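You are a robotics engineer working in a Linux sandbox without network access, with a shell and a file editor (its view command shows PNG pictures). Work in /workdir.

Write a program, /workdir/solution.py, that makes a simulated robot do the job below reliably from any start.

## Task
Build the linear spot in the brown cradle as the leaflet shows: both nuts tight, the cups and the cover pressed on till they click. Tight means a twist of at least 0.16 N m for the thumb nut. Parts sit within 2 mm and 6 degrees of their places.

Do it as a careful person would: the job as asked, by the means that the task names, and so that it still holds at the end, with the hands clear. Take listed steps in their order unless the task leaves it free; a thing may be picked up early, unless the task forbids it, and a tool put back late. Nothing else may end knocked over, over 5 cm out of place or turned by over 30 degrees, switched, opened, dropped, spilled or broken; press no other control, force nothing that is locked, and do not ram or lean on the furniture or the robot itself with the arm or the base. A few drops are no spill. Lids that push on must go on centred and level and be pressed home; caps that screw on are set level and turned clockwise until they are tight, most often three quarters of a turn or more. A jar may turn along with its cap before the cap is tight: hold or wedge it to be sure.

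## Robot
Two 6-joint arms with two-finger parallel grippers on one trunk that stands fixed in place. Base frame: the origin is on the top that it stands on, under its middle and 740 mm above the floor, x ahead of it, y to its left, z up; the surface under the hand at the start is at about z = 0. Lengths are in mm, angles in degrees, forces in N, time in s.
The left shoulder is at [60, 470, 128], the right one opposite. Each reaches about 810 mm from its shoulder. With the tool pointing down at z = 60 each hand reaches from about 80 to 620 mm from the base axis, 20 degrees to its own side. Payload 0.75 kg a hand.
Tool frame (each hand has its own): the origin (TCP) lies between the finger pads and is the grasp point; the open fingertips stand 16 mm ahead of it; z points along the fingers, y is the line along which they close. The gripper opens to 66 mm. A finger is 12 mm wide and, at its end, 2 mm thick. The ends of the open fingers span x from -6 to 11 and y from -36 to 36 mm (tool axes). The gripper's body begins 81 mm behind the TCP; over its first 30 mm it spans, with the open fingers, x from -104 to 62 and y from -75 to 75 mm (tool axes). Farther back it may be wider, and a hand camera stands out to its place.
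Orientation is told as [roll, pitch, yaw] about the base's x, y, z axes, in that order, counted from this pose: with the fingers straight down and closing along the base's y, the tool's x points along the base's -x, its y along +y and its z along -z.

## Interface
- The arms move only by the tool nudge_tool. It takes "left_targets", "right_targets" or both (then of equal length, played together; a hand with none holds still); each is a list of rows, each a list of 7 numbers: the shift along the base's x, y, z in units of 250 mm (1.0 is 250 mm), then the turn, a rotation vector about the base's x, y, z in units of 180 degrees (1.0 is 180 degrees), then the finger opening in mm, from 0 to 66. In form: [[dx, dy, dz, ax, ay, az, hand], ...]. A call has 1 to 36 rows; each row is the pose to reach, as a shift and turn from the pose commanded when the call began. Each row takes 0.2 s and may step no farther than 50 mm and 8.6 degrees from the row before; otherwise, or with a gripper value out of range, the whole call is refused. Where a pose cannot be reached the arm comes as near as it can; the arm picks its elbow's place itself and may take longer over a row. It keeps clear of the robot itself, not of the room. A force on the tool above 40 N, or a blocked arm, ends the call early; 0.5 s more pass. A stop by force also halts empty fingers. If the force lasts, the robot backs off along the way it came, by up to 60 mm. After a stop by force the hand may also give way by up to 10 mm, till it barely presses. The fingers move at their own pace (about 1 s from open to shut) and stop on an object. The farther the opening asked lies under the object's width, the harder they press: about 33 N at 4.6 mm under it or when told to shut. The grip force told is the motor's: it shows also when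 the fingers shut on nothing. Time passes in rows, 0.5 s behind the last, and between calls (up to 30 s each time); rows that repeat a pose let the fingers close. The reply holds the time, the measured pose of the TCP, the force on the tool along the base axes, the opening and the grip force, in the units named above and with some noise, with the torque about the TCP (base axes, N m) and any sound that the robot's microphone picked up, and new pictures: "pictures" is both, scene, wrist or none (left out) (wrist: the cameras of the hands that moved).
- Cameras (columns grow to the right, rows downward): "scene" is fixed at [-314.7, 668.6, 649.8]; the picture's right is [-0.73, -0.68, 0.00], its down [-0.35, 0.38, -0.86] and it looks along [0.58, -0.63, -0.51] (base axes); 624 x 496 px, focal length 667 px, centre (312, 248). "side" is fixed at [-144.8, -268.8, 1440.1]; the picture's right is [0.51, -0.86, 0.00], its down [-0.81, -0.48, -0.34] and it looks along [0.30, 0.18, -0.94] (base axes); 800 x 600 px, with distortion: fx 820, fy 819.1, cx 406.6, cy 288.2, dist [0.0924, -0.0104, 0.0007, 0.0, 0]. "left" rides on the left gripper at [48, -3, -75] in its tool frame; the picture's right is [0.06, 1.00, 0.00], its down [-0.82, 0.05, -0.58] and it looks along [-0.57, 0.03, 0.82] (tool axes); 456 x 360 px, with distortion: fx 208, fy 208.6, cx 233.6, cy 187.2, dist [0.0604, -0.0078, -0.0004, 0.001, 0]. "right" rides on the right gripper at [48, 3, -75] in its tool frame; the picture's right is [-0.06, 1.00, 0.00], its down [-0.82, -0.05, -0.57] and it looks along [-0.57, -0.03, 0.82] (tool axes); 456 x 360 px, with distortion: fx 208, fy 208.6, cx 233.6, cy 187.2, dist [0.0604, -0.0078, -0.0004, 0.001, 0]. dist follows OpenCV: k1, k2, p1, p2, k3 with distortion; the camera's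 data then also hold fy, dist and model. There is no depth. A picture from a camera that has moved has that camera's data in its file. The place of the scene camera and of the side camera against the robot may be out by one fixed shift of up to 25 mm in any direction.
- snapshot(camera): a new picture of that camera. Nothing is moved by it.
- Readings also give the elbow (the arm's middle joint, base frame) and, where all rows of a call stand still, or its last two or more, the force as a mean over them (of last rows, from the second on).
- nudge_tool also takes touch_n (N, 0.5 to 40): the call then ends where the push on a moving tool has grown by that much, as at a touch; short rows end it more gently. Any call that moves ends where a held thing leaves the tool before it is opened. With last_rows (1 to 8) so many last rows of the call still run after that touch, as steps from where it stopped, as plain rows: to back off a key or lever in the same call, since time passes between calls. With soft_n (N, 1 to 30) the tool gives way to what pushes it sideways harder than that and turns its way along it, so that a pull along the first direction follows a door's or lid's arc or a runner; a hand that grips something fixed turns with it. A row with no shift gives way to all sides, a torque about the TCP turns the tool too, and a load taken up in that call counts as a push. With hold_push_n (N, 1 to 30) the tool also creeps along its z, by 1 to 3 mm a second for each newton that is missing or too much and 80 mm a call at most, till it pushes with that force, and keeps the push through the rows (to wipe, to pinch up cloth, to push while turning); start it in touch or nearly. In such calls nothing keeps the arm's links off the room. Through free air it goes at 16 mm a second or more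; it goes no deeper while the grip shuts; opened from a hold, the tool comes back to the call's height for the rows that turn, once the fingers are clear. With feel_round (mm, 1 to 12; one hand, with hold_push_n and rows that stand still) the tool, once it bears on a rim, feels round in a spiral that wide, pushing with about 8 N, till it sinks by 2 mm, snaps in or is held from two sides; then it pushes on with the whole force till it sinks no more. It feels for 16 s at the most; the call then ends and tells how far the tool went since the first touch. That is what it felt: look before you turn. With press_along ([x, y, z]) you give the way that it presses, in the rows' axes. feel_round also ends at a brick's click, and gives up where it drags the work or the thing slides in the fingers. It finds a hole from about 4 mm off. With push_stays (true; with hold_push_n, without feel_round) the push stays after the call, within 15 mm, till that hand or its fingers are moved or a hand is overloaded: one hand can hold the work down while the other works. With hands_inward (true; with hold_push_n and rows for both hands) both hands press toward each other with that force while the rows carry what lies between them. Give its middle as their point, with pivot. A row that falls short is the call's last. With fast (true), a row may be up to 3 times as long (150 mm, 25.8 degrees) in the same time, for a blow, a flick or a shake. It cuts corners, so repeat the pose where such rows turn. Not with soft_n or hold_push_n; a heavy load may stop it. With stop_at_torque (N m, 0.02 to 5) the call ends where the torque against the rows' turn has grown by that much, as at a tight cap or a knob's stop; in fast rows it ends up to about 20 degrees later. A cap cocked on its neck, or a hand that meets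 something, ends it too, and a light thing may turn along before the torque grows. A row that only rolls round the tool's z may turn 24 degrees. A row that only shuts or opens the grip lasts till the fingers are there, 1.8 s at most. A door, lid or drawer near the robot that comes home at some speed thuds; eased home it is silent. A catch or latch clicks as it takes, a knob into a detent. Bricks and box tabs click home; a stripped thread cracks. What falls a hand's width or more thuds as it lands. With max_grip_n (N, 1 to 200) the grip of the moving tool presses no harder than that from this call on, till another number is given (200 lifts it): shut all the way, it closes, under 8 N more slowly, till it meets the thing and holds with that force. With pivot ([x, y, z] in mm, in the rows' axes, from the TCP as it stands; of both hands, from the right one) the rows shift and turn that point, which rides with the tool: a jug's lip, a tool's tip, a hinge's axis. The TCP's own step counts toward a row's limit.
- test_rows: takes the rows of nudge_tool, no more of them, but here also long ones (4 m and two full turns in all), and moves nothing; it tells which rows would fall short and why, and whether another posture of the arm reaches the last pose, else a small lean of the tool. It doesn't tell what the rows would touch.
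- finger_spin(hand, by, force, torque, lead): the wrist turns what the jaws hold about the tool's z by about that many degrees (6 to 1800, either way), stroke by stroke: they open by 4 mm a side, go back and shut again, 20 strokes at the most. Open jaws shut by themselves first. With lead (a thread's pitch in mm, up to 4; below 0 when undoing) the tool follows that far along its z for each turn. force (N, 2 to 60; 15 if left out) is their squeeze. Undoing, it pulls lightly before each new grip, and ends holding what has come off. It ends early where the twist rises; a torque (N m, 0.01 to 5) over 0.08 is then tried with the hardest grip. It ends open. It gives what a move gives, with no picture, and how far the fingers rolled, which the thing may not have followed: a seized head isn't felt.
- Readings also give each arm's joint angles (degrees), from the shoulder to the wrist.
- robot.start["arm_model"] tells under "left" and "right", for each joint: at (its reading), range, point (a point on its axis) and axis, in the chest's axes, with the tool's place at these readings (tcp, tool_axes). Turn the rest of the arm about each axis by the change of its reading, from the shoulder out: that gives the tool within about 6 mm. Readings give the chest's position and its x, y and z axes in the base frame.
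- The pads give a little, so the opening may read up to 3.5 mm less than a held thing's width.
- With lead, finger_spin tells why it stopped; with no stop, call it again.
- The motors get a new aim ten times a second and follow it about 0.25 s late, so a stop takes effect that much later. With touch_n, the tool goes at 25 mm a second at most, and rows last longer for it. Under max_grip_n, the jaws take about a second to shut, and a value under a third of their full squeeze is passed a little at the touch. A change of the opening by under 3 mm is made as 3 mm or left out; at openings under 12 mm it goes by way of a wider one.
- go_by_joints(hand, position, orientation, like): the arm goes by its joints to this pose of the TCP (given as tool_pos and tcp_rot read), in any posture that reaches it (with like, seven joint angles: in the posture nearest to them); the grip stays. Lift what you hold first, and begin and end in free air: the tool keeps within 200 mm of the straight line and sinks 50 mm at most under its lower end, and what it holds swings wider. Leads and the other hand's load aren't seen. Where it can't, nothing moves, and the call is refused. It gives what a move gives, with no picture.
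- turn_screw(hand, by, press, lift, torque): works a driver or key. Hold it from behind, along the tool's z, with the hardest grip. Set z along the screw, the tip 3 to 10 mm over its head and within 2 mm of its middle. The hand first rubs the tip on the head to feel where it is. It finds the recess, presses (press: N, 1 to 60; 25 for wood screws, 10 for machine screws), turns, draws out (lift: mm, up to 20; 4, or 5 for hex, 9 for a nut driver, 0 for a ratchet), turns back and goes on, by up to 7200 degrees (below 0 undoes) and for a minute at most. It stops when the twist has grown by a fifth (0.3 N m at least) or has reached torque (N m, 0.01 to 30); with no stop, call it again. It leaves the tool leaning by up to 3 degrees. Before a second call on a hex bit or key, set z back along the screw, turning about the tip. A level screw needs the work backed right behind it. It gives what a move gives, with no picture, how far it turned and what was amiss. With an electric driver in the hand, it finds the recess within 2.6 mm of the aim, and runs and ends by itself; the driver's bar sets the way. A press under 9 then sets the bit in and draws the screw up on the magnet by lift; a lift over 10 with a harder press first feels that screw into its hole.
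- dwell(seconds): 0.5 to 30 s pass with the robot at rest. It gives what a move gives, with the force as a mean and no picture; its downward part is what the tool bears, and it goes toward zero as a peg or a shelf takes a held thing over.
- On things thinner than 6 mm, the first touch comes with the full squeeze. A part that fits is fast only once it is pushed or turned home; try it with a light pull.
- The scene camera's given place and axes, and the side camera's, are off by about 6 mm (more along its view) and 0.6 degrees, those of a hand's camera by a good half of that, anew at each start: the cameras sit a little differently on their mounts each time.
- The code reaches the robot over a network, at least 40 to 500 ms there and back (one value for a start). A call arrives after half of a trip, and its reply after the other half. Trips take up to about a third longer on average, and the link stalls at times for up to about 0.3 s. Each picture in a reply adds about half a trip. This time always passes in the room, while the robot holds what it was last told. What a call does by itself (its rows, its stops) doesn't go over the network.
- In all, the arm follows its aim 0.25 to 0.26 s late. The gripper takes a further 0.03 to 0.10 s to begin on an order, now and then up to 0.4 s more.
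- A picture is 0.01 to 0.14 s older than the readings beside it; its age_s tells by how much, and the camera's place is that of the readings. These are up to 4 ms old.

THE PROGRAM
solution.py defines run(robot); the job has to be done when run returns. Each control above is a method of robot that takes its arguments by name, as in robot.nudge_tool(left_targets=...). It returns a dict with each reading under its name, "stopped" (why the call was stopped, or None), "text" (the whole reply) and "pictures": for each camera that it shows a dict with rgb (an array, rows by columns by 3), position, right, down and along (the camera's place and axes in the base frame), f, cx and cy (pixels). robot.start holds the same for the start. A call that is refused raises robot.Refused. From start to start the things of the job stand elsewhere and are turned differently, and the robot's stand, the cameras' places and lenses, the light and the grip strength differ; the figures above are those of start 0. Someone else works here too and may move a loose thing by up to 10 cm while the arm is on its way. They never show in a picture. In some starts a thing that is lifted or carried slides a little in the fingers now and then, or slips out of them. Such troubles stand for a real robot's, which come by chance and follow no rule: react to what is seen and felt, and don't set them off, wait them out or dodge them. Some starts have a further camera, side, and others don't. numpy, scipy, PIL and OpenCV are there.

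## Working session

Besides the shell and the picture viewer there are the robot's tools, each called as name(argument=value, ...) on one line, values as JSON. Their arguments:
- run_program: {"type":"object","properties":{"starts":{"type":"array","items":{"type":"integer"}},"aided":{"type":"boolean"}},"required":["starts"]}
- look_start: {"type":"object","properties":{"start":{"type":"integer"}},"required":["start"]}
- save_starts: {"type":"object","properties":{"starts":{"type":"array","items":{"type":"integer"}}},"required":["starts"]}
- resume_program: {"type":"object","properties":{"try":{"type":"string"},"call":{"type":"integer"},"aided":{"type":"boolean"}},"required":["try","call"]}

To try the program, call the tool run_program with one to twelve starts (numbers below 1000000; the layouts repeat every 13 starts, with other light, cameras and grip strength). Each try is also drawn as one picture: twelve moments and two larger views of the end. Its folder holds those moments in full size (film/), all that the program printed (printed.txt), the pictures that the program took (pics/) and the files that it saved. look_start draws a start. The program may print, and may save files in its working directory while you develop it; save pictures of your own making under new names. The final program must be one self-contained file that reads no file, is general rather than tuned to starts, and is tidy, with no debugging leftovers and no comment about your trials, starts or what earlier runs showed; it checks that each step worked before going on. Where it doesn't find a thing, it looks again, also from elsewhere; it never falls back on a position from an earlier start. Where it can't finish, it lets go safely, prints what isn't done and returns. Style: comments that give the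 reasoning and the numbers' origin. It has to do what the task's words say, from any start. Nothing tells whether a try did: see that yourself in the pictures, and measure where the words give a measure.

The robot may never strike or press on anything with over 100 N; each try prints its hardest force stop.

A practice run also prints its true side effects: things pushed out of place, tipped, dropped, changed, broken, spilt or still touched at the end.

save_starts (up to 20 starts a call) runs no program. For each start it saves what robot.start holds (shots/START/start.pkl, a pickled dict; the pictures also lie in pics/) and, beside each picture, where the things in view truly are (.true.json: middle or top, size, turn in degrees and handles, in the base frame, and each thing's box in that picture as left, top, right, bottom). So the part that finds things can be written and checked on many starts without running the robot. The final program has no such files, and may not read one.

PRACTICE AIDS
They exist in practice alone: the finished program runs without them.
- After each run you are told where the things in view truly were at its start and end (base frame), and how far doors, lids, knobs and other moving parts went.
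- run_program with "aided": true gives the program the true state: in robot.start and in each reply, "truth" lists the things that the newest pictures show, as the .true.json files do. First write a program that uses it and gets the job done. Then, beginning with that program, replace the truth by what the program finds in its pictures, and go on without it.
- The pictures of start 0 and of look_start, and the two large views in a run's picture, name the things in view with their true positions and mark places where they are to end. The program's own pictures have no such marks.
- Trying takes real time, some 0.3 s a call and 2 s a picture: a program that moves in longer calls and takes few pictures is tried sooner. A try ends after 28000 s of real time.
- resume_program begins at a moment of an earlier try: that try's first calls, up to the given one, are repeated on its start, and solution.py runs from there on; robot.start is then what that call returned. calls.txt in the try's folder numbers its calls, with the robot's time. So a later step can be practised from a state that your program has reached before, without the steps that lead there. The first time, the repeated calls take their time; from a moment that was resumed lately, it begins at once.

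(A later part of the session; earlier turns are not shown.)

```bash
cd /workdir/dev; sed -n 200,600p src/i_job.py
```

```text
    def follow_stack(self, pictures, near):
        """The assembly can slide in the cradle, and the carrier on the studs."""
        views = [self.steadied(picture, near, False) for picture in pictures]
        upper = [thing for thing in self.room.built if thing.kind in ('carrier', 'lens', 'cup')]
        for things, doubt in ((self.room.built, 2 * STACK_DOUBT), (upper, STACK_DOUBT / 4)):
            if things:
                motion = self.aligned(views, things, near, doubt)
                for thing in things:
                    thing.pose = levelled(motion @ thing.pose, thing.pose[2, 3])

    # ---- Taking ----
    def take(self, thing, transfer):
        arm, width = transfer.arm, span(thing.kind, inverse(transfer.grasp))
        thing.pose = transfer.source
        self.park(arm.other)
        self.travel(arm, shift(0, 0, APPROACH) @ thing.pose @ transfer.grasp, min(66, width + 30))
        self.refit(thing, arm.look(), spread((1.5, 1.5, 0.5), (0.5, 0.5, 2)))
        arm.grip(width + 2 * transfer.gap)
        arm.go(shift(0, 0, 6) @ thing.pose @ transfer.grasp, step=10)
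        self.refit(thing, arm.look(), spread((0.7, 0.7, 0.4), (0.4, 0.4, 1)))
        tool = thing.pose @ transfer.grasp
        arm.settle(tool, TIP, 1.0, 2 * DEG)
        # The fingertips ride over the thinnest parts unless they are pressed onto the table.
        on_table = thing.kind in ('bar', 'strip') and thing.pose[2, 3] < 5
        short = arm.lower(tool, TIP, -1.5 * on_table, 2.0)
        arm.relax(9.0 * on_table)
        note('  at grasp', gap_of(arm.tool, tool))
        if short > 4 or abs(arm.grip(0) - width + 1.0) > 3.2:
            self.lose(thing)
            raise Trouble('the fingers did not close on the ' + thing.kind)
        if on_table:
            arm.relax()
        arm.held, arm.hold, arm.load = thing, inverse(arm.tool) @ thing.pose, LOADS.get(thing.kind, 0.1)
        self.source = thing.pose
        self.in_hand(arm, spread((0.5, 2, 0.5), (1, 0.5, 2)), lifted=False)
        self.first_hold = arm.hold
        arm.rise()
        self.in_hand(arm, spread(0.7, 1))

    def refit(self, thing, picture, doubt):
        guesses = [thing.pose @ shift(x, y) for x in (0, -4, 4) for y in (0, -4, 4)]
        fit = best_fit([(picture, picture.pose)], thing.shape, guesses, doubt, gather(self.room.things(thing)))
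        note('  refit', thing.kind, gap_of(fit.pose, thing.pose), round(fit.score, 2), round(fit.count))
        if fit.score < 0.48:
            self.lose(thing)
            raise Trouble('the %s is not where it was' % thing.kind)
        thing.pose = fit.pose

    def in_hand(self, arm, doubt, lifted=True):
        """Finds the part in the fingers. Once lifted it can slide along the pads, and a long one
        can turn between them."""
        picture = arm.look()
        pitches = (0, -4, 4, -9, 9, -15, 15) if is_long(arm.held.kind) else (0,)
        slips = sorted(itertools.product((0, -5, 5), (0, 4, 8), pitches), key=np.linalg.norm) if lifted else [(0, 0, 0)]
        guesses = [shift(x, 0, z + 12) @ turn('y', pitch * DEG) @ shift(0, 0, -12) @ arm.hold for x, z, pitch in slips]
        fit = best_fit([(picture, arm.camera_on_tool())], arm.held.shape, guesses, doubt, good=0.7, lead=0.15)
        note('  in hand', gap_of(fit.pose, arm.hold), round(fit.score, 2), round(fit.count), arm.width)
        if fit.score < 0.5 or not arm.holds():
            raise Trouble('the %s has slipped' % arm.held.kind)
        arm.hold, arm.held.pose = fit.pose, picture.tool @ fit.pose

    # ---- Setting on ----
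    def watch(self, arm, goal, height):
        """The own camera sees little beside a long part, and judges its pitch poorly. So the other
        one comes to where it sees the part's end from the side and from above."""
        watcher, across = arm.other, self.cradle[:3, 1]
        end = 95 * is_long(arm.held.kind) * np.sign(goal[1, 0]) * watcher.sign
        target = carry(levelled(goal, height), (end, 0, SIZES[arm.held.kind][2] / 2))
        others = np.vstack([self.room.balls_of(arm) + (0, 0, z, 0) for z in (goal[2, 3] - height, 0, APPROACH)])
        tool = self.room.viewpoint(watcher, target, (across + UP, -across + UP), 135, others)
        if tool is None:
            return [arm]
        self.travel(watcher, tool, 66)
        return [watcher, arm]

    def measure(self, arm, goal, doubt, lookers):
        """Finds the held part against the assembly, and so how the hand in effect holds it."""
        thing, pictures = arm.held, [looker.look() for looker in lookers]
        thing.pose = pictures[-1].tool @ arm.hold
        views = [self.steadied(picture, goal[:3, 3]) for picture in pictures]
        guesses = [thing.pose @ shift(x) for x in ((0, -4, 4, -8, 8) if is_long(thing.kind) else (0,))]
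        guesses.append(pictures[-1].tool @ self.first_hold)
        fit = best_fit(views, thing.shape, guesses, doubt, gather(self.room.things(thing)))
        note('  measured', gap_of(fit.pose, thing.pose), round(fit.score, 2), 'off', gap_of(fit.pose, goal))
        if fit.score < 0.55:
            return self.in_hand(arm, spread(1, 1.5))
        thing.pose, arm.hold = fit.pose, inverse(pictures[-1].tool) @ fit.pose

    def line_up(self, arm, gate, lookers):
        """Leaves the part hovering so that the shoulder lowers it straight through a gate, and
        tells whether it is within the 2 mm that the tapers take up."""
        twist = (0.25 if is_long(arm.held.kind) else 1.5) * DEG
        arm.go(shift(0, 0, HOVER) @ gate @ inverse(arm.hold), step=6)
        for doubt, within in ((spread((2.5, 1, 1), 1), 0.9), (spread(0.4, 0.4), 0.45)):
            self.measure(arm, gate, doubt, lookers)
            off = arm.settle(gate @ inverse(arm.hold), arm.hold[:3, 3], within, twist)
            note('  settled', self.link.robot.n, arm.offset(gate @ inverse(arm.hold), arm.hold[:3, 3])[0] / (1, 1, DEG))
        return off < 2.0

    def lower_part(self, arm, place, height, force=4.0, sway=SWAY):
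        """Lowers the held part toward a height, steering it down to a place. Gives the height reached."""
        reached = arm.lower(place @ inverse(arm.hold), arm.hold[:3, 3], height - place[2, 3], force, sway)
        note('  lowered to', height, self.link.robot.n, gap_of(arm.tool @ arm.hold, place), self.link.reply[arm.side + '_wrist_force'])
        return reached + place[2, 3]

    def thread(self, arm, goal, lookers):
        """Takes the held part through its gates and down. Tells whether it got there."""
        step = STEPS[arm.held.kind]
        for height in step.gates:
            gate, below = levelled(goal, height), max(height - 5, step.let_go)
            if not self.line_up(arm, gate, lookers):
                return False
            # The cover's last gate is too near its seat to be told from it.
            passed = below + 3 if height > step.seat + 5 else math.inf
            if all(self.lower_part(arm, gate, below, 4.0, sway) > passed for sway in (SWAY, 2 * SWAY)):
                return False
        if below > step.let_go:
            self.lower_part(arm, goal, step.let_go, 2.0 if arm.held.kind == 'clip' else 4.0)
        x, y, z = (arm.tool @ arm.hold - goal)[:3, 3]
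        return math.hypot(x, y) < 4 and z < max(10, step.let_go - step.seat + 4)

    def insert(self, arm, goal):
        """Gives the arms whose cameras see the part at its place."""
        top = STEPS[arm.held.kind].gates[0]
        above = levelled(goal, top + HOVER + 12)
        self.travel(arm, above @ inverse(arm.hold))
        lookers = [arm]
        for attempt in range(3):
            self.in_hand(arm, spread(1, 1.5))
            slid = np.linalg.norm(arm.hold[:3, 3] - self.first_hold[:3, 3]) > 1.3
            if len(lookers) == 1 and (is_long(arm.held.kind) or slid or attempt):
                lookers = self.watch(arm, goal, top + HOVER)
            if self.thread(arm, goal, lookers):
                return lookers
            arm.rise(above[2, 3] - (arm.tool @ arm.hold)[2, 3])
        raise Trouble('the %s does not go on' % arm.held.kind)

    def release(self, arm):
        thing = arm.held
        thing.pose, arm.held, arm.load = arm.tool @ arm.hold, None, 0.0
        arm.relax()
        arm.grip(span(thing.kind, arm.hold) + 7)
        arm.rise()

    def set_down(self, arm, spot):
        thing = arm.held
        self.travel(arm, shift(0, 0, 15) @ spot @ inverse(arm.hold))
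        self.in_hand(arm, spread(1, 1.5))
        arm.go(shift(0, 0, 4) @ spot @ inverse(arm.hold), step=5)
        self.lower_part(arm, spot, spot[2, 3] - 1.5, 2.0, 0.0)
        self.release(arm)
        thing.pose = shift(np.r_[thing.pose[:2, 3] - spot[:2, 3], 0]) @ spot

    # ---- Making fast ----
    def regrip(self, arm, seat, roll):
        """Takes a nut anew, with the wrist rolled back and the fingertips 6 mm over the nut's seat."""
        arm.grip(SIZES['nut'][1] + 9)
        if arm.lost:
            arm.rise()
        tool = hand_pose(carry(seat, (0, 0, 6 + TIP[2])), 0.0)
        tool = tool @ turn('z', roll - arm.angles_for(tool)[5])
        arm.roll(roll, 22 * DEG)
        if abs(arm.tool[2, 3] - tool[2, 3]) > 3.0:
            arm.go(shift(0, 0, max(4.0, arm.tool[2, 3] - tool[2, 3] - 15)) @ tool, step=8)
            arm.settle(tool, np.zeros(3), 1.0, 5 * DEG)
            arm.lower(tool, np.zeros(3))
            arm.relax()
        elif np.linalg.norm(arm.tool[:2, 3] - tool[:2, 3]) > 2.0:
            arm.settle(tool, np.zeros(3), 1.0, 5 * DEG)
            arm.relax()
        note('   regrip', self.link.robot.n, arm.tool[:3, 3] - tool[:3, 3])
        if abs(arm.grip(0) - SIZES['nut'][1]) > 3:
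            raise Trouble('the nut is not between the fingers')

    def screw_down(self, arm, seat):
        """About six turns of 1 mm. Free, the wrist reads up to 0.13 N m, all of it its own friction.
        The pads slip at 0.3 N m, and would walk off the nut if they went on slipping."""
        for _ in range(18):
            try:
                arm.roll(120 * DEG, 7.5 * DEG, stop_at_torque=0.1)
                note('   stroke', self.link.reply[arm.side + '_wrist_torque'][2], arm.tool[:3, 3] - seat[:3, 3])
            except Trouble:
                self.regrip(arm, seat, 0.0)
                torques = []
                while len(torques) < 8 and max(torques, default=0) < 0.3:
                    torques.append(arm.roll(3 * DEG * (len(torques) + 1), 1.5 * DEG))
                note('   torques', torques)
                if max(torques) > 0.22:
                    arm.relax()
                    arm.grip(SIZES['nut'][1] + 9)
                    return arm.rise()
            else:
                arm.relax()
                self.regrip(arm, seat, -120 * DEG)
        raise Trouble('the nut does not get tight')

    def upright_over(self, top, headings):
        """A leaning hand would bear on one side only: the arm and pose that stand best on a place."""
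        options = [(arm.strain(shift(0, 0, APPROACH) @ tool, 2) + tilt, arm, tool)
                   for arm in self.arms for heading in headings for tilt in (3, 7, 11, 15)
                   for tool in [hand_pose(top, heading, tilt * DEG) @ shift(-TIP)]]
        return min(options, key=lambda option: option[0])[1:]

    def press(self, thing, goal):
        """Both fingertips press till it snaps: on the cover beside its middle hole, and in a cup
        as a wedge, which centres itself 6 mm deep where fingertips on the rim would tip it."""
        if thing.kind == 'cup':
            top, opening, depths, turns = (0, 0, 21), 11, (3, 10), np.arange(0, 360, 15)
        else:
            top, opening, depths, turns = (16, 0, 39.2), 28, (-2.5, 3), np.array([0, 180])
        arm, tool = self.upright_over(carry(goal, top), yaw_of(goal) + turns * DEG)
        self.park(arm.other)
        self.travel(arm, shift(0, 0, APPROACH) @ tool, 66)
        picture, camera = self.steadied(arm.look(), goal[:3, 3])
        tool = picture.pose @ inverse(camera) @ shift(np.r_[thing.pose[:2, 3] - goal[:2, 3], 0]) @ tool
        arm.go(shift(0, 0, 7) @ tool, opening, step=6)
        arm.settle(tool, TIP, 0.5, 5 * DEG)
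        snaps = self.link.snaps
        with contextlib.suppress(Trouble):
            depth = -arm.lower(tool, TIP, -9, 3.0)
            note('  touch', arm.side, depth, gap_of(arm.tool, tool), arm.width, math.degrees(math.acos(-tool[2, 2])))
            if depths[0] < depth < depths[1]:
                arm.push(TIP)
        # Also after a stop the wedge is drawn together, or it would take the cup along.
        arm.grip(opening - 4)
        arm.rise()
        if self.link.snaps == snaps:
            raise Trouble('the %s did not click' % thing.kind)
        return arm

    def inspections(self, thing, goal, lookers):
        """Pictures of a place, first from where the hands are, then from the side by each arm."""
        for looker in lookers:
            looker.grip(66)
        yield [looker.look() for looker in lookers]
        across, middle = self.cradle[:3, 1], carry(goal, (0, 0, SIZES[thing.kind][2] / 2))
        for arm in (lookers[-1], lookers[-1].other):
            self.park(arm.other)
            tool = self.room.viewpoint(arm, middle, (UP + across, UP - across), 170 if is_long(thing.kind) else 135)
            if tool is not None:
                self.travel(arm, tool, 66)
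                yield [arm.look()]

    def check_seat(self, thing, goal, lookers, proud=0.0):
        """Finds a part at its place, or up to so many mm over it, and gives the pictures that show
        it. Heights are judged poorly from above, so only after the views from the side does it
        count as loose again."""
        tilts, slides = ((0, -2, 2, -5, 5), (0, -4, 4)) if is_long(thing.kind) else ((0,), (0,))
        guesses = [goal @ shift(x, 0, z) @ turn('y', tilt * DEG) for z in (0, 4, 8) for tilt in tilts for x in slides]
        ends = [(end * SIZES[thing.kind][0] / 2, 0, 0) for end in (-1, 0, 1)]
        thing.pose, fits = goal, []
        for pictures in self.inspections(thing, goal, lookers):
            views = [self.steadied(picture, goal[:3, 3]) for picture in pictures]
            fit = best_fit(views, thing.shape, guesses, spread(1.5, 1.5), gather(self.room.things(thing)))
            off = carry(inverse(goal) @ fit.pose, ends)
            note('  seat', thing.kind, self.link.robot.n, gap_of(fit.pose, goal), round(fit.score, 2), round(fit.count))
            if fit.score > 0.5 and np.hypot(*off[1, :2]) < 3.0 and off[:, 2].max() < 3.0 + proud:
                thing.pose = fit.pose
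                return pictures
            fits.append(fit)
        fit = max(fits, key=lambda fit: fit.score)
        self.pending, thing.pose = None, fit.pose
        if fit.score < 0.6:
            self.lose(thing)
        raise Trouble('the %s is not seated' % thing.kind)

    # ---- The order of work ----
    def goals(self, kind):
        """The places that are still free for a kind of part."""
        step, base = STEPS[kind], self.cradle
        for thing in self.room.built:
            if thing.kind == 'sink' or (thing.kind == 'carrier' and kind in ('lens', 'cup')):
                base = thing.pose
        goals = [levelled(base, step.seat) @ lying(x, 0, math.pi * (x < 0)) for x in step.places]
        taken = [thing.pose[:2, 3] for thing in self.room.built if thing.kind == kind]
        return [goal for goal in goals if all(np.linalg.norm(goal[:2, 3] - place) > 12 for place in taken)]

    def choose(self, kind):
        """Pairs the loose parts with the free places so that few need a second hand. A part that
        lies on the assembly goes first."""
        things, goals = [thing for thing in self.room.loose if thing.kind == kind], self.goals(kind)
        things = [thing for thing in things if thing.pose[2, 3] > 20] or things
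        rise = STEPS[kind].gates[0] - STEPS[kind].seat + HOVER + 12
        table = self.room.transfers(things, goals, rise)
        costs = np.array([[min(transfer.cost, 40) if transfer else 50 for transfer in row] for row in table])
        row, column = min(zip(*linear_sum_assignment(costs)), key=lambda pair: costs[pair])
        # At a cost of 10 the arm is stretched out or leans far; two easy transfers are safer.
        detour = self.room.detour(things[row], goals[column], rise) if costs[row, column] > 10 else None
        if detour and detour.cost + 6 < costs[row, column]:
            return things[row], detour, False
        if table[row][column] is None:
            self.lose(things[row])
            raise Trouble('neither arm can bring the %s to its place' % kind)
        return things[row], table[row][column], True

    def advance(self, kind):
        """Brings one part to its place and makes it fast, or brings it within the other arm's reach."""
        lookers = None
        if self.pending is None:
            if not any(thing.kind == kind for thing in self.room.loose):
                self.search(kind)
            thing, transfer, direct = self.choose(kind)
            arm = transfer.arm
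            note(kind.upper(), self.link.robot.n, round(self.link.reply['t']), arm.side, direct, round(transfer.cost, 1), thing.pose[:3, 3], transfer.goal[:3, 3], 'tilt', round(math.degrees(math.acos(-transfer.grasp[2, 2]))), transfer.gap)
            self.room.failed.append(transfer.source @ transfer.grasp)
            self.take(thing, transfer)
            self.room.failed.pop()
            if not direct:
                return self.set_down(arm, transfer.goal)
            lookers = self.insert(arm, transfer.goal)
            self.pending = thing, transfer.goal, arm
            if kind == 'nut':
                arm.held, arm.load = None, 0.0
            else:
                self.release(arm)
        thing, goal, arm = self.pending
        thing.pose = goal
        if kind == 'nut':
            if lookers is None:
                self.check_seat(thing, goal, [arm], 7.0)
                self.park(arm.other)
                self.travel(arm, hand_pose(carry(goal, (0, 0, 40 + TIP[2])), arm.polar(goal)[0]), 66)
                self.regrip(arm, goal, -120 * DEG)
            self.screw_down(arm, goal)
        elif kind in ('cup', 'cover'):
            self.check_seat(thing, goal, lookers or [arm], 1.5)
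            lookers = [self.press(thing, goal)]
        pictures = self.check_seat(thing, goal, lookers or [arm])
        self.pending, thing.pose = None, levelled(thing.pose, goal[2, 3])
        self.room.loose.remove(thing)
        self.room.built.append(thing)
        self.follow_stack(pictures, goal[:3, 3])
        note('  sink at', gap_of(self.room.built[0].pose, self.cradle)[[0, 1, 5]])

    def put_back(self, arm):
        """A part that is still held goes to where it lay, or to a free place if that was on the assembly."""
        arm.rise()
        self.set_down(arm, self.source if self.source[2, 3] < 20 else self.room.free_spots(arm.held)[0])

    def put_down(self, arm):
        """However it lies in the fingers, lowers it till it meets the table at the nearest free place."""
        spot = min(self.room.free_spots(arm.held), key=lambda spot: math.dist(spot[:2, 3], arm.tool[:2, 3]))
        tool = shift(spot[:3, 3] - (arm.tool @ arm.hold)[:3, 3]) @ arm.tool
        self.travel(arm, shift(0, 0, 20) @ tool)
        self.bring_down(arm)

    @staticmethod
    def bring_down(arm):
        arm.lower(shift(0, 0, -(arm.tool @ arm.hold)[2, 3]) @ arm.tool, TIP, -3, 3.0, 0.0)
        arm.relax()

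    def recover(self):
        """Leaves both hands empty and clear of the work. Nothing is let go in the air."""
        for arm in self.arms:
            for rid_of in (self.put_back, self.put_down, self.bring_down):
                if arm.held is not None and arm.holds():
                    with contextlib.suppress(Trouble):
                        rid_of(arm)
                        break
            if arm.held is not None:
                arm.held.pose = arm.tool @ arm.hold
                self.lose(arm.held)
                arm.held, arm.load = None, 0.0
            if arm.tool[2, 3] < 110:
                with contextlib.suppress(Trouble):
                    arm.grip(arm.width + 8)
                    arm.rise()

    def build(self):
        self.survey()
        for kind in STEPS:
            self.finish(kind)

    def finish(self, kind):
        """Each part may need a second hand and a second try, and a few more are spare."""
        reason = None
        for _ in range(3 * len(STEPS[kind].places) + 5):
            try:
                self.advance(kind)
            except Trouble as trouble:
                note('TROUBLE', self.link.robot.n, trouble)
                reason = trouble
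                self.recover()
            if not self.goals(kind):
                return
        raise Trouble('the %s could not be fitted (%s)' % (kind, reason))


def run(robot):
    job = Job(robot)
    try:
        job.build()
        print('The spot is built.')
    except Trouble as trouble:
        missing = [kind for kind in STEPS if not job.room.fixed or job.goals(kind)]
        print('Stopped: %s. Not done: %s.' % (trouble, ', '.join(missing)))
    for arm in job.arms:
        with contextlib.suppress(Trouble):
            job.park(arm)
```

```bash
cd /workdir/dev; cat dv.py; cat rec.py; cat t32.py; cat t14.py; cat head.txt; cat build.py
```

```text
import sys,os,pickle,glob
HERE=os.path.dirname(os.path.abspath(__file__))
PIXEL_MIDDLE=0.5
os.system(HERE+'/mk.sh')
from sol import *
import rec
from sheet import sheet,pics
import lib0
def draw(pic,seen,shape,k=3,crop=None,cover=None,gamma=1,im=None):
    if im is None: im=cv2.resize((255*(pic.rgb[:,:,::-1]/255)**gamma).astype(np.uint8),None,fx=k,fy=k,interpolation=cv2.INTER_CUBIC)
    m=Marks(pic,seen,shape,cover)
    if len(m.points):
        m.search(3);gap,tr=m.match(seen,.7)
        for p,g,t in zip(m.pixels,gap,tr):
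            cv2.circle(im,tuple(np.round(((p+.5)*k-.5)*8).astype(int)),9,(0,255,0) if (abs(g)<.9 and t>.03) else (255,0,255),-1,cv2.LINE_AA,3)
    if crop and len(m.points):
        lo=np.maximum(((m.pixels.min(0)-crop)*k).astype(int),0);hi=((m.pixels.max(0)+crop)*k).astype(int)
        im=im[lo[1]:hi[1],lo[0]:hi[0]]
    return im
def shapefit(make,par,free,obs,its=4,reach=(4,2.5,1.5,1.5),doubt=spread(30,10),tie=None,verbose=True):
    """obs: list of [pic, seen]; fits params 'free' and a pose per picture."""
    par=dict(par)
    for rc in reach:
        sh=make(**par);n=len(free);H=np.eye(n)*1e-2;g=np.zeros(n);tot=0;ss=0
        alt=[make(**{**par,k:par[k]+1e-4}) for k in free]
        for o in obs:
            pic=o[0];d=o[2] if len(o)>2 else doubt
            f=Fit([(pic,np.eye(4))],sh,o[1],d,(rc,));seen=f.pose
            if len(o)<=2:o[1]=seen
            m=Marks(pic,seen,sh)
            if len(m.points)<10: continue
            m.search(rc+1);gap,tr=m.match(seen,max(.6,rc*.5));A=m.slopes(seen);w=tr*m.weights/.25
            eye=inverse(seen)[:3,3];B=np.zeros((len(gap),n));P0=sh.facing(eye)[0]
            for j,s2 in enumerate(alt):
                P1=s2.facing(eye)[0]
                if P1.shape==P0.shape:B[:,j]=(np.clip((P1-P0)[m.index]/1e-4,-5,5)*A[:,:3]).sum(1)
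            AW=A.T*w;pr=np.linalg.inv(d);S=np.linalg.inv(AW@A+pr);C=AW@B
            ga=AW@gap-(pr@to_twist(inverse(o[1])@seen))
            H+=(B.T*w)@B-C.T@S@C;g+=(B.T*w)@gap-C.T@S@ga;tot+=w.sum();ss+=w@gap**2
        dx=np.linalg.solve(H,g)
        for k,d in zip(free,dx):par[k]+=d
    sd=np.sqrt(np.diag(np.linalg.inv(H)))
    if verbose:print('rms %.3f'%np.sqrt(ss/tot),' '.join('%s=%.2f(%.2f)'%(k,par[k],s) for k,s in zip(free,sd)))
    return par
def ortho(pic,seen,x0,x1,y0,y1,z,k):
    gx,gy=np.meshgrid(x0+(np.arange(int((x1-x0)*k))+.5)/k,y1-(np.arange(int((y1-y0)*k))+.5)/k)
    L=carry(seen,np.dstack([gx,gy,gx*0+z]));px=pic.project(L)
    return pic.sample(px),pic.shows(px),L
def grid(im,x0,y1,k,step=10):
    im=np.ascontiguousarray(im)
    for x in np.arange(np.ceil(x0/step)*step,x0+im.shape[1]/k,step):
        u=int((x-x0)*k);cv2.line(im,(u,0),(u,8),(0,255,255));cv2.putText(im,'%g'%x,(u-8,20),0,.35,(0,255,255))
    for y in np.arange(np.floor(y1/step)*step,y1-im.shape[0]/k,-step):
        v=int((y1-y)*k);cv2.line(im,(0,v),(8,v),(0,255,255));cv2.putText(im,'%g'%y,(10,v+4),0,.35,(0,255,255))
    return im
np.set_printoptions(suppress=True,linewidth=170,precision=2)
class Fake:
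    def __init__(s,start):s.start=start
def loadrun(run):
    start,L,*base=pickle.load(open(sorted(glob.glob(f'/workdir/runs/{run}*'))[0]+'/log.pkl','rb'))
    L=[('','',{},{},0)]*(base[0] if base else 0)+L
    A=[Arm(Link(Fake(start)),h) for h in('left','right')];A[0].other,A[1].other=A[::-1]
    return start,L,A
def handpics(L,arms,tags=None):
    V=[]
    for i,(t,n,kw,r,dt) in enumerate(L):
        if tags is None or t in tags or t.split(' ')[0] in tags:
            for a in arms:
                if a.side in (r.get('pictures') or {}) and a.side+'_joint angles' in r:p=HandPicture(a,r);p.tag=t;p.call=i+1;V.append(p)
    return V
def bgr(p,g=1):return (255*(p.rgb[...,::-1]/255)**g).astype(np.uint8)
class Dummy:
    start={};Refused=Exception
def ck(run,name):return rec.restore(Dummy(),run,name)[1]
import json
NAMES={'heat sink':'sink','copper bar':'bar','led strip':'strip','lens carrier':'carrier','spring clip':'clip','cell lens':'lens','thumb nut':'nut','glare cup':'cup'}
def topose(t):
    k=NAMES.get(t['name'],'cover');P=lying(*t['centre'][:2],t['yaw']*DEG,t['foot_top_z'][0]);return k,P
def truth(s):
    T={}
    for f in glob.glob(f'/workdir/shots/{s%13}/pics/*.true.json'):
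        for t in json.load(open(f))['things']:T[(t['name'],*t['centre'])]=t
    return list(T.values())
def survey(s,cals=None):
    start,L,arms=loadrun(f'010_start{s}');E,C=(cals or pickle.load(open(HERE+'/cal12.pkl','rb')))[s]
    for a,e in zip(arms,E):a.errors=e.copy()
    V=handpics(L,arms)
    for a in arms:a.table_colour=np.median([np.median(p.rgb[p.clear],0) for p in V if p.arm is a and p.tag=='survey'],0)
    return arms,C,V
def runpics(run,name):
    st=ck(run,name);job=st[0] if isinstance(st,tuple) else st;start,L,_=loadrun(run);return job,handpics(L,job.arms),L
def zoom(p,P,shape,r=70,k=5,at=(0,0,0),cover=None,g=.7,marks=True):
    seen=inverse(p.pose)@P;c=p.project(carry(seen,at));im=draw(p,seen,shape,k,cover=cover,gamma=g) if marks else cv2.resize(bgr(p,g),None,fx=k,fy=k,interpolation=cv2.INTER_CUBIC)
    return cv2.getRectSubPix(im,(2*r*k,int(1.5*r*k)),tuple(map(float,(c+.5)*k)))
import pickle, time as _time, glob, numpy as np, traceback, io
np.set_printoptions(suppress=True, precision=2, linewidth=170, legacy="1.25")
class Rec:
    """Wraps the robot: logs every call, saves checkpoints."""
    def __init__(s, robot, base=0):
        s._r = robot; s.start = robot.start; s.Refused = robot.Refused; s.log = []; s.tag = ''; s.base = base; s.first = dict(robot.start)
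    def __getattr__(s, name):
        if name.startswith('_'): raise AttributeError(name)
        f = getattr(s._r, name)
        def call(**kw):
            t = _time.time()
            try: rep = f(**kw)
            except s.Refused as e:
                print('REFUSED', s.n, name, e); raise
            s.log.append((s.tag, name, kw, dict(rep), _time.time() - t))
            if rep.get('stopped'): print('STOP', s.n, s.tag, rep['stopped'])
            odd = {k: v for k, v in rep.items() if k not in s.first and k not in ('stopped', 'pictures', 'text', 'truth') and 'allow a turn' not in k and 'mean force' not in k}
            if odd: print('  #', s.n, odd)
            return rep
        return call
    @property
    def n(s): return s.base + len(s.log)
    def save(s): pickle.dump((s.first, s.log, s.base), open('log.pkl', 'wb'))
    def keep(s, name, state):
        class P(pickle.Pickler):
            def persistent_id(self, o): return 'robot' if o is s else None
        with open(f'ck_{name}.pkl', 'wb') as f: P(f).dump((s.n, s.first, state))
        print('CHECKPOINT', name, s.n)
def restore(robot, run, name):
    R = Rec(robot)
    class U(pickle.Unpickler):
        def persistent_load(self, p): return R
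    R.base, R.first, state = U(open(sorted(glob.glob(f'/workdir/runs/{run}*'))[0] + f'/ck_{name}.pkl', 'rb')).load()
    if hasattr(state,"room") and not hasattr(state.room,"failed"): state.room.failed=[]
    return R, state
from dv import *
run,name,a,b=sys.argv[1],sys.argv[2],int(sys.argv[3]),int(sys.argv[4]);cols=int(sys.argv[5]) if len(sys.argv)>5 else 3
job=ck(run,name);start,L,_=loadrun(run);ims=[]
for i in range(a-1,min(b,len(L))):
    r=L[i][3]
    for arm in job.arms:
        if arm.side in (r.get('pictures') or {}):
            im=np.ascontiguousarray(bgr(HandPicture(arm,r),.75));cv2.putText(im,'%d %s'%(i+1,arm.side),(3,14),0,.5,(0,255,255));ims.append(im)
while len(ims)%cols:ims.append(ims[0]*0)
cv2.imwrite('v/a.png',np.vstack([np.hstack(ims[i:i+cols]) for i in range(0,len(ims),cols)]));print(len(ims))
from dv import *
run,ckn,a,b=sys.argv[1],sys.argv[2],int(sys.argv[3]),int(sys.argv[4])
job,V,L=runpics(run,ckn)
car=job.room.built[-1] if job.room.built else job.room.fixed[0]
side=sys.argv[5];arm=job.arms[side=='right']
C=job.cradle
for i in range(a-1,b):
    t,n,kw,r,dt=L[i];T=inverse(C)@arm.chain(arm.read_angles(r))[-1]
    rows=kw.get(side+'_targets') or []
    print(i+1,n[:5],len(rows),'t %.1f'%r['t'],'tip',carry(T,TIP),'head %.0f'%(yaw_of(T)/DEG),'tilt %.0f'%(math.acos(-T[2,2])/DEG),'w',r[side+'_grip_width'],'F',r[side+'_wrist_force'],r.get('heard') or '','real %.1f'%dt)
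"""Builds the linear spot in the cradle, in the leaflet's order: heat sink, copper bar, LED strip,
lens carrier, two thumb nuts, five lenses, five cups, two clips, cover.

The parts fit within about a millimetre, while the arms are read several millimetres off and rest
some more off their commands. So the program
  1. surveys the table with the hands' cameras and calibrates both arms on the cradle,
  2. finds every part by fitting a model of its edges, anew before the grasp and in the fingers,
  3. commands the joints with their sag and friction allowed for, and lines each part up against
     the assembly as the cameras show both, and
  4. checks each step by sight, by the nut's torque or by the click, and else tries it again.

Lengths are in mm, forces in N, and angles in radians unless they are multiplied by DEG.
"""
import glob,re,subprocess,sys
s=open('/workdir/dev/head.txt').read()+''.join(open(f).read() for f in sorted(glob.glob('/workdir/dev/src/[a-z]_*.py')))
s=s.replace('def note(*words):\n    print(*words)\n\n\n','')
s=re.sub(r'def gap_of\(a, b\):\n(    .*\n)+\n\n','',s)
s=re.sub(r'^ *note\(.*\n','',s,flags=re.M)
assert 'note(' not in s and 'gap_of' not in s
out=sys.argv[1] if len(sys.argv)>1 else '/workdir/solution.py'
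open(out,'w').write(s);compile(s,out,'exec')
print(len(s.splitlines()),'lines; longest',max(map(len,s.splitlines())));subprocess.run(['python','-m','pyflakes',out])
```

```bash
cd /workdir; cp -r dev/src dev/old/src_ctx10a
for d in runs/046_start* runs/044_start*; do echo $d; grep -h "torques" $d/out.txt; done; grep -h "stroke" runs/046_start52/out.txt | head -30
```

```text
runs/046_start52
   torques [0.2, 0.22, 0.06, 0.11, 0.2, 0.24, 0.25, 0.28]
   torques [0.19, 0.23, 0.24, 0.31]
runs/046_start53
runs/046_start54
runs/046_start55
   torques [0.18, 0.24, 0.24, 0.24, 0.26, 0.28, 0.27, 0.32]
   torques [0.22, 0.28, 0.34]
runs/046_start57
   torques [0.16, 0.2, 0.22, 0.29, 0.33]
   torques [0.08, 0.16, 0.18, 0.22, 0.22, 0.26, 0.27, 0.33]
runs/046_start58
   torques [0.14, 0.08, 0.1, 0.18, 0.18, 0.23, 0.2, 0.29]
   torques [0.21, 0.22, 0.29, 0.29, 0.33]
runs/046_start59
   torques [0.16, 0.15, 0.21, 0.25, 0.22, 0.28, 0.27, 0.33]
runs/046_start60
   torques [0.18, 0.27, 0.3]
   torques [0.19, 0.25, 0.21, 0.21, 0.23, 0.25, 0.29, 0.32]
runs/046_start62
   torques [0.2, 0.25, 0.21, 0.18, 0.19, 0.15, 0.1, 0.13]
   torques [0.16, 0.23, 0.28, 0.31]
runs/046_start63
   torques [0.18, 0.2, 0.17, 0.2, 0.16, 0.09, 0.1, 0.15]
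   torques [0.22, 0.32]
   torques [0.18, 0.19, 0.23, 0.21, 0.25, 0.14, 0.19, 0.15]
runs/046_start64
   torques [0.22, 0.22, 0.32]
   torques [0.2, 0.24, 0.31]
runs/046_start74
   torques [0.13, 0.15, 0.13, 0.09, 0.17, 0.25, 0.25, 0.31]
   torques [0.11, 0.17, 0.22, 0.21, 0.23, 0.24, 0.28, 0.33]
runs/044_start39
   torques [0.19, 0.21, 0.21, 0.17, 0.24, 0.14, 0.09, 0.1]
   torques [0.16, 0.23, 0.23, 0.21, 0.25, 0.27, 0.26, 0.29]
runs/044_start40
   torques [0.12, 0.02, 0.15, 0.19, 0.24, 0.21, 0.28, 0.28]
   torques [0.07, 0.1, 0.12, 0.06, 0.02, 0.1, 0.06, 0.07]
   torques [0.24, 0.26, 0.31]
runs/044_start41
   torques [0.13, 0.21, 0.2, 0.16, 0.15, 0.11, 0.09, 0.23]
   torques [0.22, 0.25, 0.29, 0.32]
runs/044_start42
   torques [0.13, 0.23, 0.23, 0.25, 0.29, 0.33]
   torques [0.24, 0.19, 0.26, 0.28, 0.32]
runs/044_start43
   torques [0.13, 0.18, 0.2, 0.2, 0.21, 0.24, 0.29, 0.25]
   torques [0.2, 0.24, 0.28, 0.22, 0.16, 0.08, 0.11, 0.12]
runs/044_start44
   torques [0.21, 0.25, 0.27, 0.29, 0.22, 0.26, 0.16, 0.19]
   torques [0.2, 0.24, 0.27, 0.27, 0.34]
runs/044_start45
   torques [0.13, 0.12, 0.21, 0.22, 0.25, 0.25, 0.24, 0.35]
   torques [0.14, 0.2, 0.22, 0.25, 0.28, 0.23, 0.32]
runs/044_start46
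   torques [0.17, 0.23, 0.26, 0.22, 0.19, 0.19, 0.18, -0.04]
   torques [0.26, 0.2, 0.16, 0.15, 0.11, 0.21, 0.24, 0.24]
runs/044_start47
   torques [0.21, 0.21, 0.29, 0.27, 0.32]
   torques [0.17, 0.21, 0.26, 0.27, 0.28, 0.31]
runs/044_start48
   torques [0.25, 0.25, 0.28, 0.21, 0.22, 0.05, 0.15, 0.21]
   torques [0.25, 0.25, 0.26, 0.13, 0.21, 0.17, 0.28, 0.28]
runs/044_start49
   torques [0.21, 0.22, 0.26, 0.26, 0.26, 0.24, 0.21, 0.15]
   torques [0.2, 0.21, 0.2, 0.19, 0.29, 0.33]
runs/044_start51
   torques [0.22, 0.2, 0.28, 0.27, 0.25, 0.23, 0.2, 0.15]
   torques [0.18, 0.2, 0.22, 0.24, 0.23, 0.23, 0.16, 0.1]
   stroke 0.08 [ 1.36 -1.35 25.9 ]
   stroke 0.07 [-0.37 -0.28 20.45]
   stroke 0.06 [ 0.47 -0.09 20.55]
   stroke 0.08 [ 0.27 -0.   20.23]
   stroke 0.1 [ 0.15  0.04 19.85]
   stroke 0.03 [ 0.06  0.01 19.73]
   stroke 0.08 [ 0.81 -0.09 19.73]
   stroke 0.08 [ 0.55  0.06 19.62]
   stroke 0.03 [-1.91 -0.36 22.2 ]
   stroke 0.08 [-0.02 -0.02 24.32]
   stroke 0.06 [-1.26  0.48 23.83]
   stroke 0.07 [-1.25 -0.56 22.31]
   stroke 0.07 [-1.69  0.05 21.79]
   stroke 0.06 [-1.52 -0.15 20.91]
   stroke 0.08 [-1.56 -0.83 20.06]
   stroke 0.03 [-1.19  1.05 22.29]
   stroke 0.07 [-1.08 -0.62 20.51]
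   stroke 0.08 [-1.6  -0.24 19.98]
```

```bash
cd /workdir; sed -n '/STRIP/,$p' runs/046_start54/out.txt | cut -c1-170 | head -70; for d in runs/044_start41 runs/040_start28; do echo $d; sed -n '/STRIP/,/CARRIER/p' $d/out.txt | grep -v aligned | cut -c1-170 | head -40; done; cat dev/t10.py
```

```text
STRIP 199 469 left True 15.0 [528.37 171.76   0.92] [378.76 -62.41  44.  ] tilt 29 3.5
  refit strip [ 0.07  0.05 -0.1  -0.03 -0.25  0.07] 0.72 44
  refit strip [-0.05 -0.31 -0.14 -0.02 -0.19 -0.17] 0.76 48
  at grasp [-1.06  0.55 -1.19  0.14  0.67  0.29]
STOP 213 strip stopped in row 3 (left hand): the held thing left the tool; the commanded pose is now the measured one
  # 213 {'stopped in row 3 (left hand)': 'the held thing left the tool; the commanded pose is now the measured one'}
   real 624 cpu 58
TROUBLE 213 stopped in row 3 (left hand): the held thing left the tool; the commanded pose is now the measured one
CHECKPOINT 216 216
STRIP 216 509 left True 16.2 [528.1  171.75   0.69] [378.76 -62.41  44.  ] tilt 21 3.5
  refit strip [-0.01 -3.54 -0.17 -0.01 -0.12 -0.01] 0.69 46
  refit strip [ 0.25 -0.32 -0.08 -0.02 -0.09 -0.17] 0.72 47
  at grasp [-0.63  0.24 -1.21  0.35  0.08  0.26]
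STOP 229 strip stopped in row 3 (left hand): the held thing left the tool; the commanded pose is now the measured one
  # 229 {'stopped in row 3 (left hand)': 'the held thing left the tool; the commanded pose is now the measured one'}
   real 649 cpu 63
TROUBLE 229 stopped in row 3 (left hand): the held thing left the tool; the commanded pose is now the measured one
CHECKPOINT 232 232
STRIP 232 542 left True 13.6 [524.23 171.62   0.59] [378.76 -62.41  44.  ] tilt 29 3.5
  refit strip [-0.41 -0.56 -0.14  0.01  0.19 -0.99] 0.24 47
   real 661 cpu 68
TROUBLE 234 the strip is not where it was
CHECKPOINT 236 236
  found [(0.94, array([513.13, 172.33,   1.1 ]))] near [524.23 171.62   0.  ]
STRIP 242 566 left True 8.5 [513.13 172.33   1.1 ] [378.76 -62.41  44.  ] tilt 29 9.0
  refit strip [ 2.95  0.06 -0.36 -0.03  0.18  0.08] 0.71 44
  refit strip [ 0.02  0.15 -0.13  0.   -0.21 -0.05] 0.6 46
  at grasp [-1.15 -0.04 -1.54  0.34  0.05  0.36]
  in hand [-0.06  2.56 -0.05  0.    0.15 -0.44] 0.52 45 28.6
STOP 259 strip stopped in row 1 (left hand): the held thing left the tool; the commanded pose is now the measured one
  # 259 {'stopped in row 1 (left hand)': 'the held thing left the tool; the commanded pose is now the measured one'}
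Traceback (most recent call last):
  File "solution.py", line 12, in adv
    try:advance(self,kind)
        ~~~~~~~^^^^^^^^^^^
  File "/workdir/runs/046_start54/sol.py", line 1892, in advance
    self.take(thing, transfer)
    ~~~~~~~~~^^^^^^^^^^^^^^^^^
  File "/workdir/runs/046_start54/sol.py", line 1623, in take
    arm.rise()
    ~~~~~~~~^^
  File "/workdir/runs/046_start54/sol.py", line 1052, in rise
    self.go(self.raised(self.tool, self.tool[2, 3] + height), step=8)
    ~~~~~~~^^^^^^^^^^^^^^^^^^^^^^^^^^^^^^^^^^^^^^^^^^^^^^^^^^^^^^^^^^
  File "/workdir/runs/046_start54/sol.py", line 953, in go
    return self.follow(self.path(goal, step=step), opening, **options)
           ~~~~~~~~~~~^^^^^^^^^^^^^^^^^^^^^^^^^^^^^^^^^^^^^^^^^^^^^^^^
  File "/workdir/runs/046_start54/sol.py", line 948, in follow
    return self.command(commands, opening, **options)
           ~~~~~~~~~~~~^^^^^^^^^^^^^^^^^^^^^^^^^^^^^^
  File "/workdir/runs/046_start54/sol.py", line 925, in command
    raise Trouble(reply['stopped'] or short[0])
sol.Trouble: stopped in row 1 (left hand): the held thing left the tool; the commanded pose is now the measured one

   real 702 cpu 71
Traceback (most recent call last):
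  File "solution.py", line 12, in adv
    try:advance(self,kind)
        ~~~~~~~^^^^^^^^^^^
  File "/workdir/runs/046_start54/sol.py", line 1892, in advance
    self.take(thing, transfer)
    ~~~~~~~~~^^^^^^^^^^^^^^^^^
  File "/workdir/runs/046_start54/sol.py", line 1623, in take
    arm.rise()
    ~~~~~~~~^^
  File "/workdir/runs/046_start54/sol.py", line 1052, in rise
    self.go(self.raised(self.tool, self.tool[2, 3] + height), step=8)
    ~~~~~~~^^^^^^^^^^^^^^^^^^^^^^^^^^^^^^^^^^^^^^^^^^^^^^^^^^^^^^^^^^
  File "/workdir/runs/046_start54/sol.py", line 953, in go
    return self.follow(self.path(goal, step=step), opening, **options)
runs/044_start41
STRIP 197 461 left True 13.3 [528.59 171.85   1.02] [379.32 -62.27  44.  ] tilt 29 3.5
  refit strip [ 0.3  -0.43 -0.18 -0.02 -0.46 -0.28] 0.83 46
  refit strip [ 0.09  0.05 -0.13 -0.04 -0.06  0.04] 0.82 48
  at grasp [-1.84  0.9  -2.13  0.32 -0.14 -0.09]
   real 544 cpu 43
TROUBLE 214 the fingers did not close on the strip
CHECKPOINT 216 216
  found [(0.98, array([517.67, 171.89,   0.78]))] near [528.18 171.48   0.  ]
STRIP 222 524 left True 7.7 [517.67 171.89   0.78] [379.32 -62.27  44.  ] tilt 29 6.0
  refit strip [ 0.48  0.02 -0.14 -0.03 -0.56 -0.29] 0.87 46
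  refit strip [ 0.07 -0.1  -0.2  -0.03 -0.15 -0.03] 0.78 48
  at grasp [-1.55 -0.27 -1.74  0.45  0.44  0.04]
   real 581 cpu 45
TROUBLE 236 the fingers did not close on the strip
CHECKPOINT 238 238
  found [(0.94, array([508.46, 172.04,   1.1 ]))] near [517.57 171.35   0.  ]
STRIP 244 578 left True 5.3 [508.46 172.04   1.1 ] [379.32 -62.27  44.  ] tilt 29 9.0
  refit strip [ 0.24  0.36 -0.13 -0.02 -0.76 -0.07] 0.84 49
  refit strip [ 0.09 -0.14 -0.28  0.   -0.02 -0.05] 0.75 52
  at grasp [-1.25  0.37 -1.35  0.34  0.27 -0.03]
  in hand [ 0.16  0.32 -0.14 -0.32  0.07 -0.39] 0.67 49 28.7
  in hand [ 0.16  0.16  0.26 -0.1  -0.58  0.12] 0.73 49 28.7
  in hand [-0.46  0.04 -0.1   0.61  0.96 -0.05] 0.93 49 28.7
  measured [ 0.65 -0.13 -0.72  1.57 -0.17 -0.  ] 0.81 off [ 1.31 -1.92  5.93  1.6  -0.03 -0.11]
  settled 269 [-0.1  -0.03  0.02]
  measured [ 0.04 -0.01 -0.08  0.36  0.67 -0.04] 0.86 off [0.36 0.47 5.67 2.49 0.85 0.01]
  settled 271 [-0.09 -0.1   0.04]
  lowered to 59.0 275 [ 0.63 -0.54 -4.29  1.76  1.33 -0.06] [1.9, -2.4, 0.5]
  lowered to 43.0 280 [-0.33 -0.73 -0.91  1.26  2.49 -0.04] [-0.8, -0.7, -0.5]
  seat strip 287 [-0.66 -0.66 -0.01 -0.32 -0.11  0.1 ] 0.97 78
  sink at [   0.84   -0.45 -179.96]
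   real 700 cpu 49
CHECKPOINT 287 287
CARRIER 287 674 right True 1.6 [256.68  -1.92   0.08] [379.08 -61.33  45.6 ] tilt 5 9.0
runs/040_start28
STRIP 200 460 left True 15.1 [528.33 171.97   0.9 ] [378.72 -62.61  44.  ] tilt 21 3.5
  refit strip [-0.   -0.28 -0.1  -0.03 -0.21 -0.17] 0.66 48
  refit strip [-0.2  -0.14 -0.16 -0.02 -0.1  -0.06] 0.63 51
  at grasp [-1.24  0.04 -1.06  0.21 -0.07 -0.22]
   real 652 cpu 68
TROUBLE 216 the fingers did not close on the strip
CHECKPOINT 218 218
  found [(0.9, array([515.26, 172.3 ,   1.09]))] near [527.91 172.18   0.  ]
STRIP 224 522 left True 7.8 [515.26 172.3    1.09] [378.72 -62.61  44.  ] tilt 29 9.0
  refit strip [ 0.07  0.28 -0.05 -0.04 -0.43 -0.13] 0.7 43
  refit strip [-0.22 -0.49 -0.14 -0.03 -0.17 -0.2 ] 0.54 46
   real 672 cpu 71
TROUBLE 229 the strip is not where it was
CHECKPOINT 231 231
  found [(0.82, array([515.01, 172.42,   1.82]))] near [515.54 172.23   0.  ]
STRIP 237 553 left True 7.8 [515.01 172.42   1.82] [378.72 -62.61  44.  ] tilt 29 9.0
  refit strip [-0.41  0.14 -0.11 -0.03 -0.33 -0.33] 0.69 45
  refit strip [-0.22  0.11 -0.18 -0.04 -0.2  -0.14] 0.59 46
  at grasp [-0.36  0.08 -0.69  0.01  0.6  -0.08]
   real 705 cpu 75
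TROUBLE 254 the fingers did not close on the strip
CHECKPOINT 256 256
  found [(0.95, array([502.99, 171.66,   0.62]))] near [515.24 173.05   0.  ]
STRIP 262 614 left True 5.8 [502.99 171.66   0.62] [378.72 -62.61  44.  ] tilt 29 9.0
  refit strip [ 0.23  0.03 -0.06 -0.04 -0.31 -0.11] 0.76 42
  refit strip [-0.16 -0.4  -0.13 -0.02 -0.14 -0.14] 0.61 46
  at grasp [-1.64  0.43 -1.39 -0.    0.38  0.19]
Traceback (most recent call last):
  File "solution.py", line 12, in adv
    try:advance(self,kind)
        ~~~~~~~^^^^^^^^^^^
  File "/workdir/runs/040_start28/sol.py", line 1794, in advance
    self.take(thing, transfer)
    ~~~~~~~~~^^^^^^^^^^^^^^^^^
  File "/workdir/runs/040_start28/sol.py", line 1551, in take
    raise Trouble('the fingers did not close on the ' + thing.kind)
sol.Trouble: the fingers did not close on the strip

   real 733 cpu 79
Traceback (most recent call last):
# offline: plan all layouts from the truth
from dv import *
import time
cals=pickle.load(open('cal12.pkl','rb'))
for s in range(13):
    job=ck('039_start20','82');t0=time.process_time()
    for a in job.arms:a.errors[:]=0
    C=cals[s if s<12 else 9][1];C=getattr(C,'pose',C)
    job.room.fixed[0].pose=job.room.fixed[2].pose=C
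    job.room.fixed[1].pose=shift(200)@job.room.fixed[1].pose
    job.room.loose=[Thing(*topose(t)) for t in truth(s) if t['name'] in NAMES or 'cover' in t['name']]
    out=[]
    for kind in STEPS:
        while job.goals(kind) and any(t.kind==kind for t in job.room.loose):
            try:thing,tr,direct=job.choose(kind)
            except Trouble as e:out.append(str(e));break
            out.append('%s%s%s%.0f'%(kind,'' if direct else '~',tr.arm.side[0].upper(),tr.cost))
            thing.pose=tr.goal
            if direct:job.room.loose.remove(thing);job.room.built.append(thing)
    print(s,len(job.room.built),round(time.process_time()-t0),' '.join(out))
```

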